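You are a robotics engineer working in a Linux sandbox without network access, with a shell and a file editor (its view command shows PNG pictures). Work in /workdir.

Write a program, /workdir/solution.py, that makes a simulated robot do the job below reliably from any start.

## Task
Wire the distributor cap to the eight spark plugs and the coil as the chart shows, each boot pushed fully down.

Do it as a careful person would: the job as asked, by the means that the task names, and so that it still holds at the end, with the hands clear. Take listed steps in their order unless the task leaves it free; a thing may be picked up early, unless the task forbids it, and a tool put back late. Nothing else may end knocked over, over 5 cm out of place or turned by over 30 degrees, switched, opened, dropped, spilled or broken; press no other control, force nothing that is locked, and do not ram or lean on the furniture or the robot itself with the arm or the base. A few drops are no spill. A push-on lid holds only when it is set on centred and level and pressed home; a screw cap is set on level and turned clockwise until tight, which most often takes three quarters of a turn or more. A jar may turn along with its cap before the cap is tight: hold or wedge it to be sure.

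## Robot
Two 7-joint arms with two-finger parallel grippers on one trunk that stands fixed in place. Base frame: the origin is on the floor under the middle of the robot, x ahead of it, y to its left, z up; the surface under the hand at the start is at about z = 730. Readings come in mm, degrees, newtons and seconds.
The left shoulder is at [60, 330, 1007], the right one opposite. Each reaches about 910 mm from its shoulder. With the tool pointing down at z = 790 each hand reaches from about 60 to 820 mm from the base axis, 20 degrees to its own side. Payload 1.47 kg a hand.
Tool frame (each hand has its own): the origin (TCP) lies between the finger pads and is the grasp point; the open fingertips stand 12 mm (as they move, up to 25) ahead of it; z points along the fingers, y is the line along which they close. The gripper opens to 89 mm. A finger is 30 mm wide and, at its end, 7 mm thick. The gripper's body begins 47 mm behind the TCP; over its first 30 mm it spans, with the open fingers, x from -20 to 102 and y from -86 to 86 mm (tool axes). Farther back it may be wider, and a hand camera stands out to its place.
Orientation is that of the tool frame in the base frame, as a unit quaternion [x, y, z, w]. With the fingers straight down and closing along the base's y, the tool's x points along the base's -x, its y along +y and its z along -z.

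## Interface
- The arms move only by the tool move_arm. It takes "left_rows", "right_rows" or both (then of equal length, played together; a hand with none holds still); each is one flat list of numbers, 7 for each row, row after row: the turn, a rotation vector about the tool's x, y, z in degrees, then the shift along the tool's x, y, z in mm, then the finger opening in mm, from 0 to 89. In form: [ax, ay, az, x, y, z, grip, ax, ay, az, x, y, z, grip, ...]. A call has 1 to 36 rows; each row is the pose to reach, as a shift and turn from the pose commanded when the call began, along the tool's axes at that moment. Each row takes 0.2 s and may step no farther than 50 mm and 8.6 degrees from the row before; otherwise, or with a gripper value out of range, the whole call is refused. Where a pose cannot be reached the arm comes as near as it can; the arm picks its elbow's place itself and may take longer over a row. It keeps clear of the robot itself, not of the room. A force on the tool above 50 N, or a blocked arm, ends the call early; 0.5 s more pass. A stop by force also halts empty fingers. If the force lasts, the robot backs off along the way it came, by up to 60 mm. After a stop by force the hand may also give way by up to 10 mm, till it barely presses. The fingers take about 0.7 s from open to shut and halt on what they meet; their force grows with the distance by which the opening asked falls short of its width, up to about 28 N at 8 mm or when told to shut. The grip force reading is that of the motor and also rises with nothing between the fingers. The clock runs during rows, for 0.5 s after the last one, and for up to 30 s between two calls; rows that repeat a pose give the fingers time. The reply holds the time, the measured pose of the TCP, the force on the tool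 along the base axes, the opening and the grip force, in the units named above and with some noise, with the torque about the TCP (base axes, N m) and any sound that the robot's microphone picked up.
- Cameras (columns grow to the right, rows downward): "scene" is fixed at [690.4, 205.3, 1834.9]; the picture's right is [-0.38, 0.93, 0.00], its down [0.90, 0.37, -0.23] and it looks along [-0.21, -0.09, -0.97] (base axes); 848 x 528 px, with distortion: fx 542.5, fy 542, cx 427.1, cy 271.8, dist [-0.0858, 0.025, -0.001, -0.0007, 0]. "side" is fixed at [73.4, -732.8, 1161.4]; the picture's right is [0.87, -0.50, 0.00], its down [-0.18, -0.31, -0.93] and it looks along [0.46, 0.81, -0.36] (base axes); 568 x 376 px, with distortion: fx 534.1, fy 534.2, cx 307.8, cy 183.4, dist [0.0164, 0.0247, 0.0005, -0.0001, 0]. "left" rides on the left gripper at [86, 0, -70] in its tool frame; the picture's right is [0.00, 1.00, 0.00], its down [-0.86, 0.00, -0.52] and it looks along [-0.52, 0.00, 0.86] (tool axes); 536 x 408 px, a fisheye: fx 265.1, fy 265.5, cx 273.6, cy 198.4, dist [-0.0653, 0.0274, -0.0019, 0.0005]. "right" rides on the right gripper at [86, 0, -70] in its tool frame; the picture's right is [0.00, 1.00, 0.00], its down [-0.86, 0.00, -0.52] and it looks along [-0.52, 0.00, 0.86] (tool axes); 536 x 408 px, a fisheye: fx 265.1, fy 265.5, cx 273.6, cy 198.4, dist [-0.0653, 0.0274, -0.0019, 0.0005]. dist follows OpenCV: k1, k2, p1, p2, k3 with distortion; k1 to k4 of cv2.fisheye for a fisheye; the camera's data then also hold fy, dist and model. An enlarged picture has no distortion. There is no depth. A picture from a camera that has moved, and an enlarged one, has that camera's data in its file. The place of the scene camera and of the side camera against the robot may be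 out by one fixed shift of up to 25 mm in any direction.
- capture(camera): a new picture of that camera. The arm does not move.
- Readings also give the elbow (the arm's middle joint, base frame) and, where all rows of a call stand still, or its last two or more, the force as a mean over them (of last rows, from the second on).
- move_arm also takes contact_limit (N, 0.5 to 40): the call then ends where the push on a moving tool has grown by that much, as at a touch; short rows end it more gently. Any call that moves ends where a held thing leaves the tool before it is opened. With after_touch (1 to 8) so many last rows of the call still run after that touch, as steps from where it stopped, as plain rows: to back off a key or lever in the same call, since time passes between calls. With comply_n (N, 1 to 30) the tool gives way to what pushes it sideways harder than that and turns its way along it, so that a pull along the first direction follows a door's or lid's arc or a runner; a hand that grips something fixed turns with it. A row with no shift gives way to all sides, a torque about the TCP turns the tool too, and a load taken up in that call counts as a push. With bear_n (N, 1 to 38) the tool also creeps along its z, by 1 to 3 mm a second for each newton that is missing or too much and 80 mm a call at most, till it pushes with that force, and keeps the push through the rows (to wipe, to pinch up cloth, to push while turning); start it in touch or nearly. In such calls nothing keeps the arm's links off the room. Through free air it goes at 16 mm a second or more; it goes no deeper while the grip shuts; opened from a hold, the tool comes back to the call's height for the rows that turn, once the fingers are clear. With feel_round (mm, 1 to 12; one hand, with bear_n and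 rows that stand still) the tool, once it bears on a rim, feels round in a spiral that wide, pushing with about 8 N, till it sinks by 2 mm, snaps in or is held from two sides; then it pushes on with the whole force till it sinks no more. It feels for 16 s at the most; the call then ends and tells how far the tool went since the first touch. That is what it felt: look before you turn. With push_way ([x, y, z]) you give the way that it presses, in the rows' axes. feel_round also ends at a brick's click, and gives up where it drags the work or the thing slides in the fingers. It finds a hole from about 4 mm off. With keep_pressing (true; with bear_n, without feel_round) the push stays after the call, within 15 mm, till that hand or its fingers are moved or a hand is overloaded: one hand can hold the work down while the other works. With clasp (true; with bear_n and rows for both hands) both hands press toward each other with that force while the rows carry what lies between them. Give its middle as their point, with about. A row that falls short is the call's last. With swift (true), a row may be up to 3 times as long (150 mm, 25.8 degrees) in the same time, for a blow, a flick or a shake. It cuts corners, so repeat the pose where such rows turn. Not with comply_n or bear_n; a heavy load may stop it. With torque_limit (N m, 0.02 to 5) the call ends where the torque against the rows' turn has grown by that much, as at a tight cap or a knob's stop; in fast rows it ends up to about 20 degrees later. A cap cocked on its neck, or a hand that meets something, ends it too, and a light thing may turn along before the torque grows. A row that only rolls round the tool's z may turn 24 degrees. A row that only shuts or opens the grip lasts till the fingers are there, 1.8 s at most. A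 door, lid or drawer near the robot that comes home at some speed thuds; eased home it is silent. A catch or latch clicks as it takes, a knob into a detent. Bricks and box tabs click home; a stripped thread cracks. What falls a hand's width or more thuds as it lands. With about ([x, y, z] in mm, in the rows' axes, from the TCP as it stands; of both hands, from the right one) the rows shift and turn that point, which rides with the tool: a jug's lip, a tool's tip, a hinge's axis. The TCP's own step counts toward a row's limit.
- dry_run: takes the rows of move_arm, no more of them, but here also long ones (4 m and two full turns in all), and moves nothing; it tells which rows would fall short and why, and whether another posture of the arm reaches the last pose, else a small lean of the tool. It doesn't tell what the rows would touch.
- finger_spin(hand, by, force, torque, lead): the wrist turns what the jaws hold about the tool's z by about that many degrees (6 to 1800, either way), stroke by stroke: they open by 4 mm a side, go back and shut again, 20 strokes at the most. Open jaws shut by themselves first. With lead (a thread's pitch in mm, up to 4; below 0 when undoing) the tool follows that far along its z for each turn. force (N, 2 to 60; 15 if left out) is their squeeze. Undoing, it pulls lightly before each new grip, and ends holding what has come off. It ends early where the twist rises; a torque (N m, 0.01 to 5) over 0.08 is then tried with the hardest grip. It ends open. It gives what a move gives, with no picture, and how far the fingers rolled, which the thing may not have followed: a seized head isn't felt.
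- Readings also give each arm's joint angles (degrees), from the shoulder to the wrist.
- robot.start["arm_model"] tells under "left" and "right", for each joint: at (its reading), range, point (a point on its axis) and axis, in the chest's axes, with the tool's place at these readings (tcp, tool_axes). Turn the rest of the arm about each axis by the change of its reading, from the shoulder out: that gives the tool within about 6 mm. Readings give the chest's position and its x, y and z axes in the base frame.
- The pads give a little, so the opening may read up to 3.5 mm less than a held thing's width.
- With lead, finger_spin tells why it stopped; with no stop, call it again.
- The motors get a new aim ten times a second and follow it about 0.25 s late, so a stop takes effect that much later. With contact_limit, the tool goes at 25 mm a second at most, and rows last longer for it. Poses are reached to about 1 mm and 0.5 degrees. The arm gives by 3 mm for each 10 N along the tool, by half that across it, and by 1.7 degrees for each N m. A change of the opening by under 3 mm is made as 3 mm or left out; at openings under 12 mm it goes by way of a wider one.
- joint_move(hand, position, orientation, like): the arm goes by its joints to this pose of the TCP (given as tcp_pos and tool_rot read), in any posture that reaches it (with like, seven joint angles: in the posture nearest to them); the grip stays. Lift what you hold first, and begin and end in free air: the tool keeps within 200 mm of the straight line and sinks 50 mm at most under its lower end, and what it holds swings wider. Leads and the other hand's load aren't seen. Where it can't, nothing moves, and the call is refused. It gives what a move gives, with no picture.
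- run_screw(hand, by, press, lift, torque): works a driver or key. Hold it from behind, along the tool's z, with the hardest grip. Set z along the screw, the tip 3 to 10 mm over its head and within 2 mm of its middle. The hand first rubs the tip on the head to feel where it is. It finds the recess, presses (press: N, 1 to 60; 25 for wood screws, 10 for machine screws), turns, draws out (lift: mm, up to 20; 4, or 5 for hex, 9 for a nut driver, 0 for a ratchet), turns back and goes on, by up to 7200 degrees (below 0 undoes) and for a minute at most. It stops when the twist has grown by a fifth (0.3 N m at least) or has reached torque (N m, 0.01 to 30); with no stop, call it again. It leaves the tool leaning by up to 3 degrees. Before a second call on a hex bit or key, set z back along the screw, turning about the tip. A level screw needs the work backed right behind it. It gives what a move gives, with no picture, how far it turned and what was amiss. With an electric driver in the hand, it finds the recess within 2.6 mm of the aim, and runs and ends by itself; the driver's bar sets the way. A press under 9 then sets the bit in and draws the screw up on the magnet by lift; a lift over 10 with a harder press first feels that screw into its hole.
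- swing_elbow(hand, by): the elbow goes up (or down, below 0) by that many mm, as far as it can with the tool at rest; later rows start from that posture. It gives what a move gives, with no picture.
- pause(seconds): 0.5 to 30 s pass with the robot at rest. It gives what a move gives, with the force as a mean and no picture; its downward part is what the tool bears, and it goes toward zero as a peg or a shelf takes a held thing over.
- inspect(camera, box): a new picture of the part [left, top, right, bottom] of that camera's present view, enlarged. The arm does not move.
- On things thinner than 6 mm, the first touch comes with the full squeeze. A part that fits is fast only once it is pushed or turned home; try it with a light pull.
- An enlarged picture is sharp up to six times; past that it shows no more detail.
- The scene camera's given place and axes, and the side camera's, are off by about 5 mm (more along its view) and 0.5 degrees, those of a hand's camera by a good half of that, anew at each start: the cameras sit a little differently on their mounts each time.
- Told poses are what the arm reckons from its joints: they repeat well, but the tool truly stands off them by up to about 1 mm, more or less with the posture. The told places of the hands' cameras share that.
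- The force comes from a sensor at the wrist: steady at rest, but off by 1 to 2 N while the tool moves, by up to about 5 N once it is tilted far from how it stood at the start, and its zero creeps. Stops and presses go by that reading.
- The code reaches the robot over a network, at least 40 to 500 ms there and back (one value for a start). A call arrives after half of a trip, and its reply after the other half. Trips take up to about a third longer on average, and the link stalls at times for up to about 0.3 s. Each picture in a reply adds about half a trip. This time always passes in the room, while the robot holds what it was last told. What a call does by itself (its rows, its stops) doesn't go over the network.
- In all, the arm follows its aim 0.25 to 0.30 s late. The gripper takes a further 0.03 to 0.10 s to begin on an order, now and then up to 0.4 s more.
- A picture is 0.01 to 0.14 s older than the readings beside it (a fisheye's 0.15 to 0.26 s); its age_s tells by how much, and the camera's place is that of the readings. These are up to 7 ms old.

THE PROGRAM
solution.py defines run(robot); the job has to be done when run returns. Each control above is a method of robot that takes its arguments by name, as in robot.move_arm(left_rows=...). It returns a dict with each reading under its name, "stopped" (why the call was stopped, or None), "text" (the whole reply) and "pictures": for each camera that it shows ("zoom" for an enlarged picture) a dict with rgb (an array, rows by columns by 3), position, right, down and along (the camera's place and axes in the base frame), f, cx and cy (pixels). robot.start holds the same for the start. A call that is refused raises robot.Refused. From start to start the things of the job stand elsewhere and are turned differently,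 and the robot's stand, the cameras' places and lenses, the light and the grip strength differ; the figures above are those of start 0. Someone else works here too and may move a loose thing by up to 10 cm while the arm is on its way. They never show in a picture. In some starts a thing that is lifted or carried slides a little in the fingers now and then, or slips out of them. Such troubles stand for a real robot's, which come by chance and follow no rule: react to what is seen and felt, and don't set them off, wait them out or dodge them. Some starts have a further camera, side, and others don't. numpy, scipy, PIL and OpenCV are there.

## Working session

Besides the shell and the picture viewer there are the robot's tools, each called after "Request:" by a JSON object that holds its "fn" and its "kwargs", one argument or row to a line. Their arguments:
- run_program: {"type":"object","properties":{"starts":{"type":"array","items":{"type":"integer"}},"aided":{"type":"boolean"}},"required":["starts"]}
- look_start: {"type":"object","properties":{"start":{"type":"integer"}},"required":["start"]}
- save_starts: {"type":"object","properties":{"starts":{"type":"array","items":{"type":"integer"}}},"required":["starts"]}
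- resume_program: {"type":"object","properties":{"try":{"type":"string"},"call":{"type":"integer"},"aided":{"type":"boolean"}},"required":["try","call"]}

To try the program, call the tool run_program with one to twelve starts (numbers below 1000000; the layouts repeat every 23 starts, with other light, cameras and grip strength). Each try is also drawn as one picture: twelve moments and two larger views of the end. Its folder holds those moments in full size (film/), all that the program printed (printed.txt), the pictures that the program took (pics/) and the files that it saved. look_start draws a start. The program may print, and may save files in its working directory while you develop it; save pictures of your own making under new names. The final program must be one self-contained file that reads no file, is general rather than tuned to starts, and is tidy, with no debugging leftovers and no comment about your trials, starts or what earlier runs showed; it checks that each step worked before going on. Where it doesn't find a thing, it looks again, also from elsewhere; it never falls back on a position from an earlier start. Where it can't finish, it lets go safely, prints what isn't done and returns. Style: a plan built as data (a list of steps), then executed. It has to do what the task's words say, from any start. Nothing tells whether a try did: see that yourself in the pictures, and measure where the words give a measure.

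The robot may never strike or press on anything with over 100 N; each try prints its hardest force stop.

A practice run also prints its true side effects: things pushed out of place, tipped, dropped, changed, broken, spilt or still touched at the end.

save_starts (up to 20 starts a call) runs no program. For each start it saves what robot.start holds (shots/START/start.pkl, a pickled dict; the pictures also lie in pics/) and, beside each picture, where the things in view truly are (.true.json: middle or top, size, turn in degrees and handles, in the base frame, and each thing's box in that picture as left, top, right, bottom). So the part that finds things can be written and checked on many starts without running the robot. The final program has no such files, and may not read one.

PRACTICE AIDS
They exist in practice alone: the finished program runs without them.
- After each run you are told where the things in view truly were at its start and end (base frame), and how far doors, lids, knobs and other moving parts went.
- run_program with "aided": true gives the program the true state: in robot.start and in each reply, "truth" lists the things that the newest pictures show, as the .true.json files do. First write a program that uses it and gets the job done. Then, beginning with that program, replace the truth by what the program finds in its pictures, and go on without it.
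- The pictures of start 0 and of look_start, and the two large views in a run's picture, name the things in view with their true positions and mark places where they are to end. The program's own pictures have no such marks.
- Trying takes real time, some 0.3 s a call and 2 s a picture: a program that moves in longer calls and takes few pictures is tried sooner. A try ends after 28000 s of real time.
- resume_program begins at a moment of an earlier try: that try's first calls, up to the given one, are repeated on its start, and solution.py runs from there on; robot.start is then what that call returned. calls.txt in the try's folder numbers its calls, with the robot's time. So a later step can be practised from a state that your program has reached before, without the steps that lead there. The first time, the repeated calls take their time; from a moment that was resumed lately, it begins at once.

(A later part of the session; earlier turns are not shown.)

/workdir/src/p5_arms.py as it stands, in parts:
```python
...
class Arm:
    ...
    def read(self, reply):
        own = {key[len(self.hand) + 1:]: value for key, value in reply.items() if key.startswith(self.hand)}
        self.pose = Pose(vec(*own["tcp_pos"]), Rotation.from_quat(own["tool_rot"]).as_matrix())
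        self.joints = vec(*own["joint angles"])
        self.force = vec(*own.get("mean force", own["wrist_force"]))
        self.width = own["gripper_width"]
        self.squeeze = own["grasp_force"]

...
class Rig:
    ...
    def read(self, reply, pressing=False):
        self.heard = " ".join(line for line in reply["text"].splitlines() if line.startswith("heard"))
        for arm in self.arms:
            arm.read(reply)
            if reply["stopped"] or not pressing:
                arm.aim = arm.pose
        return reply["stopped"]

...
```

View /workdir/v/a.png

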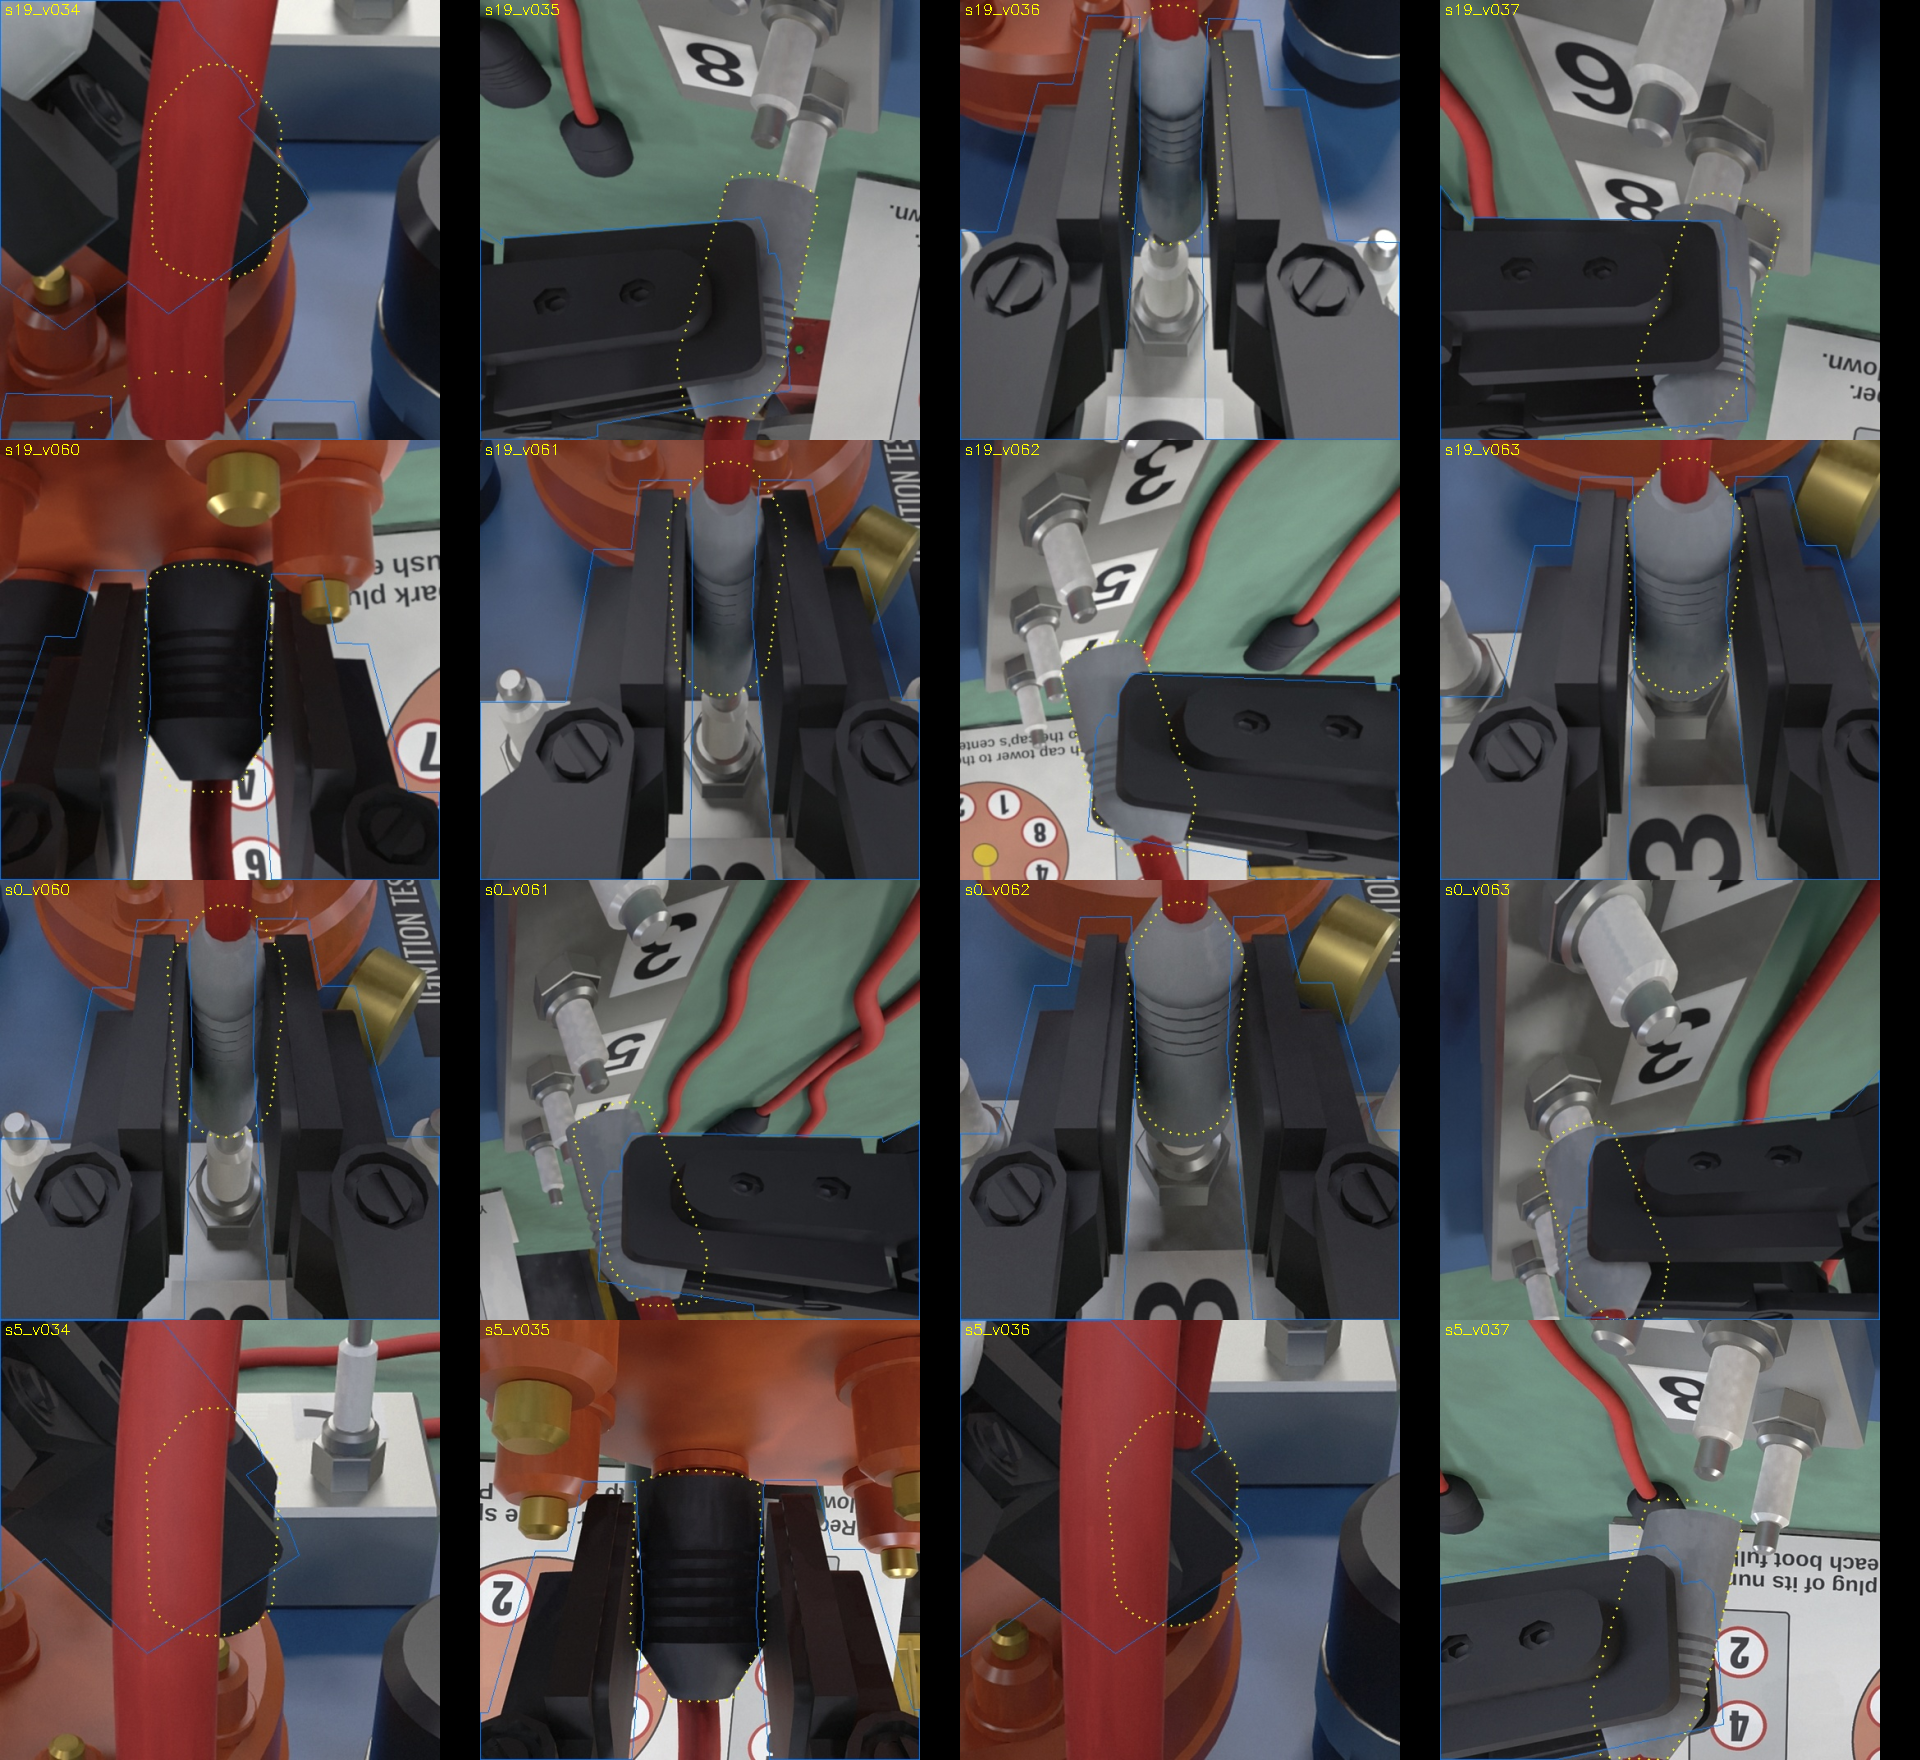

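```bash
cd /workdir && sed -n '70,100p' runs/011_start0/calls.txt | cut -c1-220; ls runs/011_start0/film; cat runs/011_start0/printed.txt | head -20; grep -n "fit \[" runs/011_start*/log.txt | grep black | cut -c1-200
```

```text
70 117.6 s inspect
71 117.8 s inspect
72 118.8 s move_arm
73 119.9 s pause
74 120.8 s move_arm
75 121.6 s move_arm
76 122.5 s move_arm
77 123.4 s move_arm
78 124.3 s move_arm
79 125.1 s move_arm
80 126.0 s move_arm
81 126.8 s move_arm
82 127.7 s move_arm
83 128.7 s move_arm
84 129.5 s move_arm
85 130.4 s move_arm
86 131.3 s move_arm
87 131.4 s inspect
88 131.6 s inspect
89 132.8 s move_arm
90 134.2 s move_arm
91 135.3 s move_arm
92 135.4 s inspect
93 135.6 s inspect
94 136.5 s move_arm
95 137.7 s pause
96 138.6 s move_arm
97 139.4 s move_arm
98 140.3 s move_arm
99 141.2 s move_arm
100 142.0 s move_arm
00_0s.png
01_23s.png
02_45s.png
03_70s.png
04_89s.png
05_110s.png
06_130s.png
07_153s.png
08_177s.png
09_222s.png
10_263s.png
11_264s.png
runs/011_start0/log.txt:84: 103.1 r  167 c  57   fit [23, 24, 25] black mid [   8.9 -103.6  243.3] ax [ 0.06 -0.04 -1.  ] s 0.40 moved [ 3.3 -0.6 -2.2] 6.3
runs/011_start0/log.txt:89: 107.7 r  179 c  61   fit [26, 27] black mid [   8.4 -105.1  243. ] ax [ 0.02 -0.03 -1.  ] s 0.80 moved [-1.2 -1.3 -0.3] 2.2
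runs/011_start0/log.txt:235: 201.8 r  404 c 151   fit [49, 50, 51] black mid [  7.5   3.6 245.4] ax [ 0.1   0.05 -0.99] s 0.42 moved [-1.7  1.1  3.4] 5.9
runs/011_start0/log.txt:240: 206.8 r  416 c 155   fit [52, 53] black mid [ 10.9   4.7 240.8] ax [ 0.01  0.03 -1.  ] s 0.86 moved [ 1.7  0.6 -4.7] 5.4
runs/011_start19/log.txt:87: 107.4 r  173 c  60   fit [24, 25, 26] black mid [-108.1  -52.4  244.6] ax [ 0.13 -0.05 -0.99] s 0.50 moved [-2.6  1.5  5.2] 7.0
runs/011_start19/log.txt:92: 111.8 r  184 c  64   fit [27, 28] black mid [-106.6  -52.7  244.9] ax [ 0.06 -0.01 -1.  ] s 0.91 moved [0.1 0.3 0.2] 4.8
runs/011_start19/log.txt:231: 206.8 r  430 c 151   fit [50, 51, 52] black mid [-83.7  56.7 244.3] ax [ 0.08  0.09 -0.99] s 0.51 moved [-4.8 -0.8  6.4] 7.4
runs/011_start19/log.txt:236: 211.3 r  444 c 155   fit [53, 54] black mid [-81.6  58.7 244.4] ax [ 0.05  0.01 -1.  ] s 0.91 moved [1.3 0.8 0. ] 5.5
runs/011_start5/log.txt:102: 144.7 r  215 c  66   fit [26, 27, 28] black mid [ -59.9 -136.   244.4] ax [ 0.08 -0.05 -1.  ] s 0.56 moved [-0.4  2.6  2.9] 4.3
runs/011_start5/log.txt:107: 150.8 r  227 c  70   fit [29, 30] black mid [ -59.3 -136.9  243.8] ax [ 0.03 -0.03 -1.  ] s 0.89 moved [-0.4 -0.5 -0.7] 3.3
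runs/011_start5/log.txt:256: 262.5 r  499 c 160   fit [52, 53, 54] black mid [-52.4 -25.1 241.3] ax [ 0.03  0.06 -1.  ] s 0.39 moved [ 4.2  3.1 -0.3] 9.6
runs/011_start5/log.txt:261: 268.6 r  513 c 164   fit [55, 56] black mid [-52.9 -25.5 243.1] ax [ 0.05  0.03 -1.  ] s 0.91 moved [-0.2 -1.   1.8] 2.2
```

View /workdir/runs/011_start0/film.png

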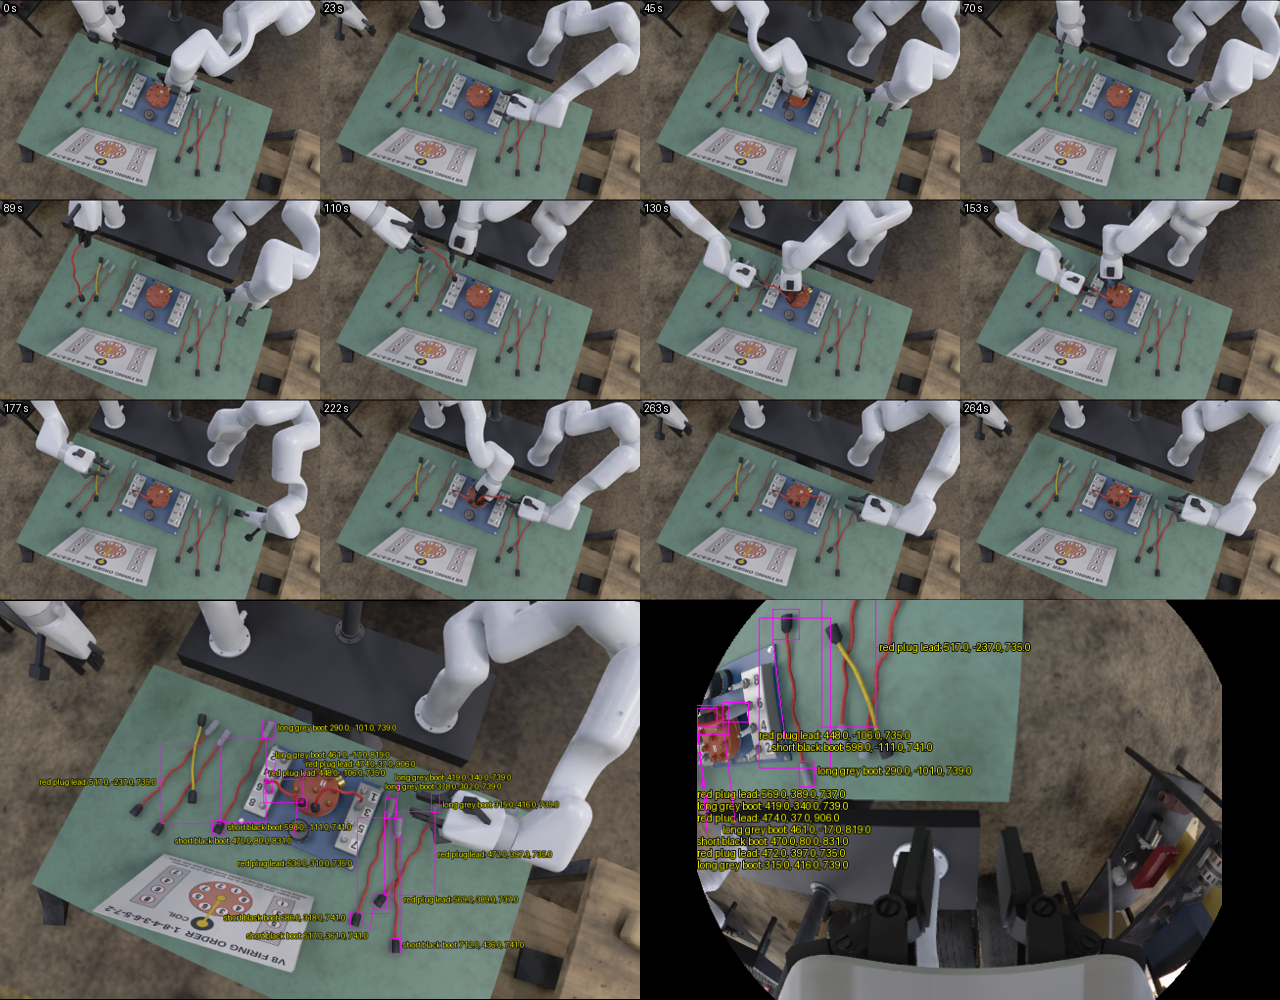

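```bash
cd /workdir && ls shots/2 shots/2/pics && python3 - <<'E'
import json,glob
t=json.load(open(glob.glob('shots/2/pics/*scene.true.json')[0]))
t=t if isinstance(t,list) else t[list(t)[0]]
print(len(t))
for x in t[:40]: print(x)
E
cat dev/base.py | head -60
```

```text
shots/2:
pics
start.pkl

shots/2/pics:
000_left.json
000_left.png
000_left.true.json
000_right.json
000_right.png
000_right.true.json
000_scene.json
000_scene.png
000_scene.true.json
000_side.json
000_side.png
000_side.true.json
import time, pickle
import numpy as np, cv2
from scipy.spatial.transform import Rotation as Rot
np.set_printoptions(precision=2, suppress=True, linewidth=160)
DOWN = np.diag([-1., 1., -1.])
def rz(d): return Rot.from_euler('z', d, degrees=True).as_matrix()
def ry(d): return Rot.from_euler('y', d, degrees=True).as_matrix()
def rx(d): return Rot.from_euler('x', d, degrees=True).as_matrix()
class Dev:
    def __init__(s, robot):
        s.r = robot; s.last = robot.start; s.grip = {h: robot.start[h+'_gripper_width'] for h in ('left','right')}; s.log=[]
    def pose(s, h):
        return np.array(s.last[h+'_tcp_pos'], float), Rot.from_quat(s.last[h+'_tool_rot']).as_matrix()
    def rows(s, h, p, R, g=None, step=40, turn=7):
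        p0, R0 = s.pose(h)
        g = s.grip[h] if g is None else g
        d = R0.T @ (np.array(p, float) - p0); w = Rot.from_matrix(R0.T @ R).as_rotvec(degrees=True)
        n = int(max(1, np.ceil(np.linalg.norm(d)/step), np.ceil(np.linalg.norm(w)/turn)))
        return [float(v) for i in range(1, n+1) for v in (*(w*i/n), *(d*i/n), min(89,g))]
    def go(s, h, p, R, g=None, step=40, turn=7, **kw):
        while True:
            rows = s.rows(h, p, R, g, step, turn)
            t=time.time()
            s.last = s.r.move_arm(**{h+'_rows': rows[:36*7]}, **kw)
            if len(rows) <= 36*7 or s.last['stopped']: break
        if g is not None: s.grip[h] = g
        q, Q = s.pose(h)
        print('go', h, np.array(p), '->', q, 'rot err %.2f' % np.degrees(Rot.from_matrix(Q.T@R).magnitude()), 't', s.last['time'], 'F', s.last[h+'_wrist_force'], 'w', s.last[h+'_gripper_width'], s.last[h+'_grasp_force'], s.last['stopped'], 'real %.1f'%(time.time()-t), list(s.last.get('pictures',{})), flush=True)
        if s.last['stopped'] and 'as much as was asked' not in s.last['stopped']: raise RuntimeError(s.last['stopped'])
        return s.last
    def jm(s, h, K, p, R, seed):
        q,ok = K.ik(np.array(p,float),R,np.radians(seed),100); print('jm',np.degrees(q),ok)
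        s.last = s.r.joint_move(hand=h, position=[float(x) for x in p], orientation=list(Rot.from_matrix(R).as_quat()), like=list(np.degrees(q)))
        print(s.last[h+'_joint angles'], s.last['stopped'], s.last['time'])
        if s.last['stopped']: raise RuntimeError(s.last['stopped'])
    def keep(s, name, rep, cam):
        pic = dict(rep['pictures'][cam]); pic['state'] = {k: v for k, v in s.last.items() if k not in ('pictures','arm_model')}
        cv2.imwrite(name+'.png', np.ascontiguousarray(pic['rgb'][:, :, ::-1])); 
        pickle.dump(pic, open(name+'.pkl', 'wb')); return pic
    def cap(s, cam, name):
        return s.keep(name, s.r.capture(camera=cam), cam)
    def zoom(s, cam, box, name):
        return s.keep(name, s.r.inspect(camera=cam, box=[int(b) for b in box]), 'zoom')
def project(c, P):
    P = np.atleast_2d(P) - c['position']
    X = np.stack([P @ c['right'], P @ c['down'], P @ c['along']], 1)
    fy = c.get('fy', c['f']); d = c.get('dist')
    if c.get('model') == 'fisheye':
        r = np.hypot(X[:,0], X[:,1]); t = np.arctan2(r, X[:,2])
        k = t*(1+d[0]*t**2+d[1]*t**4+d[2]*t**6+d[3]*t**8)/np.maximum(r,1e-9)
        x, y = X[:,0]*k, X[:,1]*k
    else:
        x, y = X[:,0]/X[:,2], X[:,1]/X[:,2]
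        if d is not None:
            r2 = x*x+y*y; k = 1+d[0]*r2+d[1]*r2**2+d[4]*r2**3
            x, y = x*k+2*d[2]*x*y+d[3]*(r2+2*x*x), y*k+d[2]*(r2+2*y*y)+2*d[3]*x*y
    return np.stack([c['f']*x+c['cx'], fy*y+c['cy']], 1)
def rays(c, uv):
    uv = np.atleast_2d(np.array(uv, float)); fy = c.get('fy', c['f']); d = c.get('dist')
    x, y = (uv[:,0]-c['cx'])/c['f'], (uv[:,1]-c['cy'])/fyTraceback (most recent call last):
  File "<stdin>", line 4, in <module>
TypeError: object of type 'float' has no len()
```

```bash
cd /workdir && python3 - <<'E'
import json,glob
t=json.load(open('shots/2/pics/000_scene.true.json'))
print({k:(v if not isinstance(v,list) else len(v)) for k,v in t.items()})
for k,v in t.items():
    if isinstance(v,list):
        for x in v[:40]: print(x)
E
```

```text
{'time_s': 0.0, 'things': 16}
{'name': 'red plug lead', 'centre': [564.0, 188.0, 770.0], 'corners': [[445.0, 161.0, 784.0], [656.0, 271.0, 744.0], [656.0, 271.0, 744.0], [445.0, 161.0, 784.0]], 'top_z': 788.0, 'box': [377, 169, 413, 262]}
{'name': 'long grey boot', 'centre': [422.0, 166.0, 784.0], 'size': [19.0, 19.0, 52.0], 'yaw': -104.0, 'tilt': 89, 'foot_top_z': [770.0, 797.0], 'box': [354, 259, 378, 279]}
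{'name': 'short black boot', 'centre': [663.0, 286.0, 743.0], 'size': [23.0, 23.0, 36.0], 'yaw': -36.0, 'tilt': 84, 'foot_top_z': [726.0, 760.0], 'box': [385, 155, 400, 172]}
{'name': 'red plug lead', 'centre': [613.0, -273.0, 746.0], 'corners': [[743.0, -281.0, 744.0], [743.0, -281.0, 744.0], [488.0, -230.0, 740.0], [488.0, -230.0, 740.0]], 'top_z': 756.0, 'box': [543, 278, 627, 361]}
{'name': 'long grey boot', 'centre': [466.0, -220.0, 739.0], 'size': [19.0, 19.0, 52.0], 'yaw': 68.0, 'tilt': 90, 'foot_top_z': [728.0, 751.0], 'box': [519, 358, 544, 377]}
{'name': 'short black boot', 'centre': [759.0, -279.0, 743.0], 'size': [23.0, 23.0, 36.0], 'yaw': 84.0, 'tilt': 87, 'foot_top_z': [727.0, 758.0], 'box': [622, 262, 636, 280]}
{'name': 'red plug lead', 'centre': [473.0, 160.0, 785.0], 'corners': [[600.0, 158.0, 759.0], [600.0, 158.0, 759.0], [347.0, 178.0, 764.0], [347.0, 178.0, 764.0]], 'top_z': 799.0, 'box': [340, 211, 423, 298]}
{'name': 'long grey boot', 'centre': [328.0, 184.0, 752.0], 'size': [19.0, 19.0, 52.0], 'yaw': -122.0, 'tilt': 58, 'foot_top_z': [727.0, 776.0], 'box': [323, 294, 344, 315]}
{'name': 'short black boot', 'centre': [613.0, 157.0, 750.0], 'size': [23.0, 23.0, 36.0], 'yaw': -74.0, 'tilt': 54, 'foot_top_z': [726.0, 773.0], 'box': [419, 203, 435, 216]}
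{'name': 'red plug lead', 'centre': [540.0, -229.0, 735.0], 'corners': [[410.0, -255.0, 739.0], [663.0, -177.0, 741.0], [663.0, -177.0, 741.0], [410.0, -255.0, 739.0]], 'top_z': 741.0, 'box': [531, 281, 567, 399]}
{'name': 'long grey boot', 'centre': [386.0, -256.0, 739.0], 'size': [19.0, 19.0, 52.0], 'yaw': -88.0, 'tilt': 90, 'foot_top_z': [730.0, 749.0], 'box': [514, 398, 534, 424]}
{'name': 'short black boot', 'centre': [676.0, -168.0, 741.0], 'size': [23.0, 23.0, 36.0], 'yaw': -58.0, 'tilt': 90, 'foot_top_z': [730.0, 753.0], 'box': [560, 263, 571, 281]}
{'name': 'red plug lead', 'centre': [461.0, 283.0, 735.0], 'corners': [[331.0, 248.0, 739.0], [590.0, 318.0, 741.0], [590.0, 318.0, 741.0], [331.0, 248.0, 739.0]], 'top_z': 741.0, 'box': [311, 220, 347, 286]}
{'name': 'long grey boot', 'centre': [307.0, 242.0, 739.0], 'size': [19.0, 19.0, 52.0], 'yaw': -75.0, 'tilt': 90, 'foot_top_z': [730.0, 749.0], 'box': [298, 285, 315, 310]}
{'name': 'short black boot', 'centre': [606.0, 322.0, 741.0], 'size': [23.0, 23.0, 36.0], 'yaw': -75.0, 'tilt': 90, 'foot_top_z': [730.0, 753.0]}
{'name': 'red plug lead', 'centre': [507.0, -306.0, 736.0], 'corners': [[375.0, -332.0, 739.0], [640.0, -285.0, 741.0], [640.0, -285.0, 741.0], [375.0, -332.0, 739.0]], 'top_z': 741.0, 'box': [553, 317, 603, 436]}
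```

```bash
cd /workdir && sed -n '52,100p' runs/011_start0/log.txt | cut -c1-190; sed -n '126,137p;174,200p' runs/011_start0/log.txt | cut -c1-190; python3 - <<'E'
exec(open('/workdir/dev/lib.py').read())
s=pickle.load(open('shots/0/start.pkl','rb'))
print(s['arm_model']['left']['range']); print(s['arm_model']['right']['range'])
E
```

```text
  70.5 r   85 c  37   fit [16, 17] grey mid [ -71.8 -356.3   11. ] ax [-0.97  0.26  0.02] s 0.90 moved [ 0.1  0.8 -0.2] 0.6
  70.5 r   85 c  37   fit [16, 17] grey mid [-124.5 -260.6   11.8] ax [-1.    0.05 -0.04] s 0.86 moved [ 0.2  0.7 -1.4] 1.7
  70.5 r   85 c  37   fit [16, 17] grey mid [-128.8 -204.9   12. ] ax [-1.    0.02 -0.03] s 0.86 moved [ 0.3  0.9 -2. ] 3.5
  70.5 r   85 c  37 > look_closely right red
  73.2 r   88 c  38   move_arm r p[ 325 -116  857] q[ 30   4  12 130  -6  71  53] F[0 1 0] w88.8 n6 
  73.2 r   89 c  39 look 18 view right
  75.7 r   91 c  40   move_arm r p[ 318 -206  857] q[ 25 -21 -15 158  24  52  -5] F[0 1 0] w88.8 n8 
  75.7 r   93 c  41 look 19 view right
  75.7 r   93 c  41   found grey mid [-129.4 -261.8    9.5] ax [-1.    0.04  0.07] s 0.91
  75.7 r   93 c  41   found grey mid [-123.7 -264.     3.1] ax [-0.93 -0.03 -0.36] s 0.63
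  75.7 r   93 c  41   found grey mid [-120.7 -254.7   -7.1] ax [-0.77  0.23 -0.59] s 0.42
  75.7 r   93 c  41   fit [18, 19] grey mid [-124.5 -260.9    9.4] ax [-1.    0.05 -0.02] s 0.89 moved [ 4.9  1.1 -2.4] 5.1
  75.7 r   93 c  41 > take right red
  78.6 r   95 c  42   move_arm r p[ 324 -161  855] q[ 27 -10   1 147   9  56  26] F[0 0 0] w34.8 n5 
  80.5 r   97 c  43   move_arm r p[ 310 -158  798] q[ 28  -4   2 152  11  44  26] F[0 0 0] w34.8 n2 
  80.5 r   98 c  44 look 20 take right
  82.1 r  100 c  45   move_arm r p[ 300 -159  758] q[ 29   2   3 154  14  36  23] F[0 0 0] w34.8 n4 
  82.1 r  102 c  46 look 21 take right
  83.6 r  104 c  47   move_arm r p[ 300 -159  759] q[ 29   2   3 155  14  36  23] F[0 1 0] w13.2 n1 
  83.6 r  105 c  48 look 22 take right
  85.3 r  110 c  49   move_arm r p[ 325 -160  855] q[ 26 -11   2 147  10  56  26] F[0 1 0] w13.2 n4 
  86.6 r  115 c  50   move_arm r p[ 324 -160  924] q[ 26 -18   2 141   8  69  28] F[ 0  0 -1] w13.2 n3 
  86.6 r  115 c  50 > hang right red plug 6
  89.2 r  123 c  51   move_arm r p[ 424 -172 1190] q[ 20 -41   9 131 -15  55  33] F[0 1 0] w13.2 n10 
  93.3 r  137 c  52   move_arm r p[ 430 -116 1188] q[ 77 -34 -47 113  10  70 -61] F[0 0 0] w13.2 n17 
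  93.3 r  137 c  52 > catch right left red
  97.0 r  147 c  53   joint_move l p[ 347  102 1167] q[-24 -63  31 133  49  76 144] F[0 0 0] w88.8 n0 
  97.0 r  149 c  54 look 23 view left
 103.1 r  163 c  55   joint_move l p[ 329   30 1167] q[  33  -29   24  118  -21   73 -112] F[0 0 0] w88.8 n0 
 103.1 r  165 c  56 look 24 view left
 103.1 r  166 c  57 look 25 catch right
 103.1 r  167 c  57   found black mid [   7.  -104.5  245.5] ax [-0.02  0.04 -1.  ] s 0.66
 103.1 r  167 c  57   fit [23, 24, 25] black mid [   8.9 -103.6  243.3] ax [ 0.06 -0.04 -1.  ] s 0.40 moved [ 3.3 -0.6 -2.2] 6.3
 105.2 r  170 c  58   move_arm l p[ 362  -17 1062] q[ 28 -16  33 124 -32  61 -90] F[0 0 0] w88.8 n4 
 105.2 r  172 c  59 look 26 view left
 107.7 r  176 c  60   move_arm l p[ 369   29 1062] q[  45  -34    2  147  -20   32 -143] F[0 1 0] w88.8 n8 
 107.7 r  179 c  61 look 27 view left
 107.7 r  179 c  61   fit [26, 27] black mid [   8.4 -105.1  243. ] ax [ 0.02 -0.03 -1.  ] s 0.80 moved [-1.2 -1.3 -0.3] 2.2
 109.6 r  183 c  62   move_arm l p[ 370   -3 1045] q[  31  -22   24  135  -28   46 -108] F[0 0 0] w50.1 n5 
 111.1 r  186 c  63   move_arm l p[411  -4 987] q[  26  -13   25  136  -37   37 -101] F[0 0 0] w50.1 n4 
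 111.1 r  187 c  64 look 28 catch left
 112.8 r  189 c  65   move_arm l p[411  -4 987] q[  26  -13   25  136  -37   37 -101] F[0 0 0] w15.9 n1 
 112.8 r  190 c  66 look 29 catch left
 115.2 r  198 c  67   move_arm l p[413  62 971] q[ 23 -15  26 138 -36  47 -90] F[0 0 0] w15.9 r p[459 -71 994] q[ 102  -61  -83  143   27   25 -101] F[ 0  0 -1] w13.2 n7 
 116.6 r  203 c  68   move_arm l p[427  67 872] q[ 18  -1  27 141 -56  37 -71] F[0 0 0] w15.9 r p[460 -71 896] q[ 109  -69  -98  143   23   20 -112] F[1 0 0] w13.2 n4 
 117.5 r  206 c  69   move_arm l p[450  75 872] q[ 17   1  26 139 -58  37 -72] F[0 0 0] w20.4 n1 
 117.5 r  206 c  69 > measure_held left
 117.5 r  208 c  70 look 30 measure_held left
 117.5 r  209 c  71 look 31 measure_held right
 130.4 r  240 c  85    press tower 6 aim 65.0 [ 2.06 -0.02 83.18] [-12.79   7.75  35.15] 22.8 
 131.3 r  243 c  86   move_arm l p[452  75 845] q[ 18   6  25 139 -69  37 -61] F[-2 -2  0] w22.8 n1 
 131.3 r  243 c  86 > measure_held left
 131.3 r  244 c  87 look 32 measure_held left
 131.3 r  245 c  88 look 33 measure_held right
 131.3 r  245 c  88 > let_go left
 132.8 r  247 c  89   move_arm l p[453  76 845] q[ 18   6  25 139 -69  37 -62] F[0 0 0] w31.5 n1 
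 134.2 r  250 c  90   move_arm l p[412  62 900] q[ 21  -7  28 142 -52  41 -72] F[ 0  0 -1] w31.5 n4 
 135.3 r  253 c  91   move_arm r p[460 -36 871] q[ 117  -73 -102  141   22   13 -114] F[0 0 0] w13.2 n2 
 135.3 r  253 c  91 > measure_held right
 135.3 r  255 c  92 look 34 measure_held left
 135.3 r  256 c  93 look 35 measure_held right
 153.2 r  297 c 113   move_arm r p[460 -37 826] q[ 119  -80 -108  139   18   13 -120] F[ 0 -2  3] w18.9 n1 
 153.2 r  297 c 113 > measure_held right
 153.2 r  299 c 114 look 36 measure_held left
 153.2 r  300 c 115 look 37 measure_held right
 153.2 r  300 c 115 > let_go right
 155.1 r  303 c 116   move_arm r p[460 -37 826] q[ 119  -80 -108  139   18   13 -120] F[0 0 0] w27.9 n1 
 156.5 r  304 c 117   move_arm r p[ 458 -104  842] q[ 107  -74 -107  141   17   24 -118] F[ 0  0 -1] w27.9 n4 
 156.5 r  305 c 118 look 38 wire left
 156.5 r  307 c 119 look 39 wire left
 156.5 r  308 c 120 look 40 wire right
 156.5 r  309 c 121 look 41 wire right
 159.2 r  311 c 122   move_arm r p[ 458 -143 1012] q[  88  -62  -81  142   22   39 -100] F[ 1  0 -1] w27.9 n6 
 160.9 r  313 c 123   move_arm l p[ 378   52 1028] q[ 28 -22  26 135 -31  57 -92] F[ 0  0 -1] w31.5 n5 
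 160.9 r  313 c 123 > park left
 167.6 r  319 c 124   move_arm l p[ 399  429 1080] q[-12 -24  -3 122  -2  82 -15] F[ 0  0 -1] w31.5 n30 
 167.6 r  322 c 126 > wire red plug 3 tower 3
 167.6 r  322 c 126 > pick left red
 169.4 r  323 c 127   move_arm l p[ 399  429 1079] q[-12 -24  -3 122  -2  82 -15] F[ 0  0 -1] w88.8 n1 
 169.4 r  323 c 127 > survey left red
 171.2 r  325 c 128   move_arm l p[358 496 999] q[-14 -23 -27 134  16  75 -43] F[0 0 0] w88.8 n5 
 171.2 r  326 c 129 look 42 view left
 173.3 r  328 c 130   move_arm l p[ 353  351 1021] q[-14 -47  11 149   3  67  -9] F[ 0  0 -1] w88.8 n6 
 173.3 r  329 c 131 look 43 view left
 173.3 r  330 c 131   found grey mid [-116.5  312.    10.5] ax [-1.    0.02 -0.04] s 0.86
 173.3 r  330 c 131   found grey mid [-89.2 383.9  10. ] ax [-0.99 -0.14 -0.  ] s 0.86
 173.3 r  330 c 131   found grey mid [-11.4 237.2   9.1] ax [-0.96 -0.28  0.  ] s 0.83
 173.3 r  330 c 131   found grey mid [ -1.6 245.8  28.9] ax [-0.64 -0.01  0.77] s 0.39
[[-175.0, 175.0], [-116.0, 118.0], [-175.0, 175.0], [-3.0, 181.0], [-175.0, 175.0], [-95.0, 178.0], [-175.0, 175.0]]
[[-175.0, 175.0], [-116.0, 118.0], [-175.0, 175.0], [-3.0, 181.0], [-175.0, 175.0], [-95.0, 178.0], [-175.0, 175.0]]
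```

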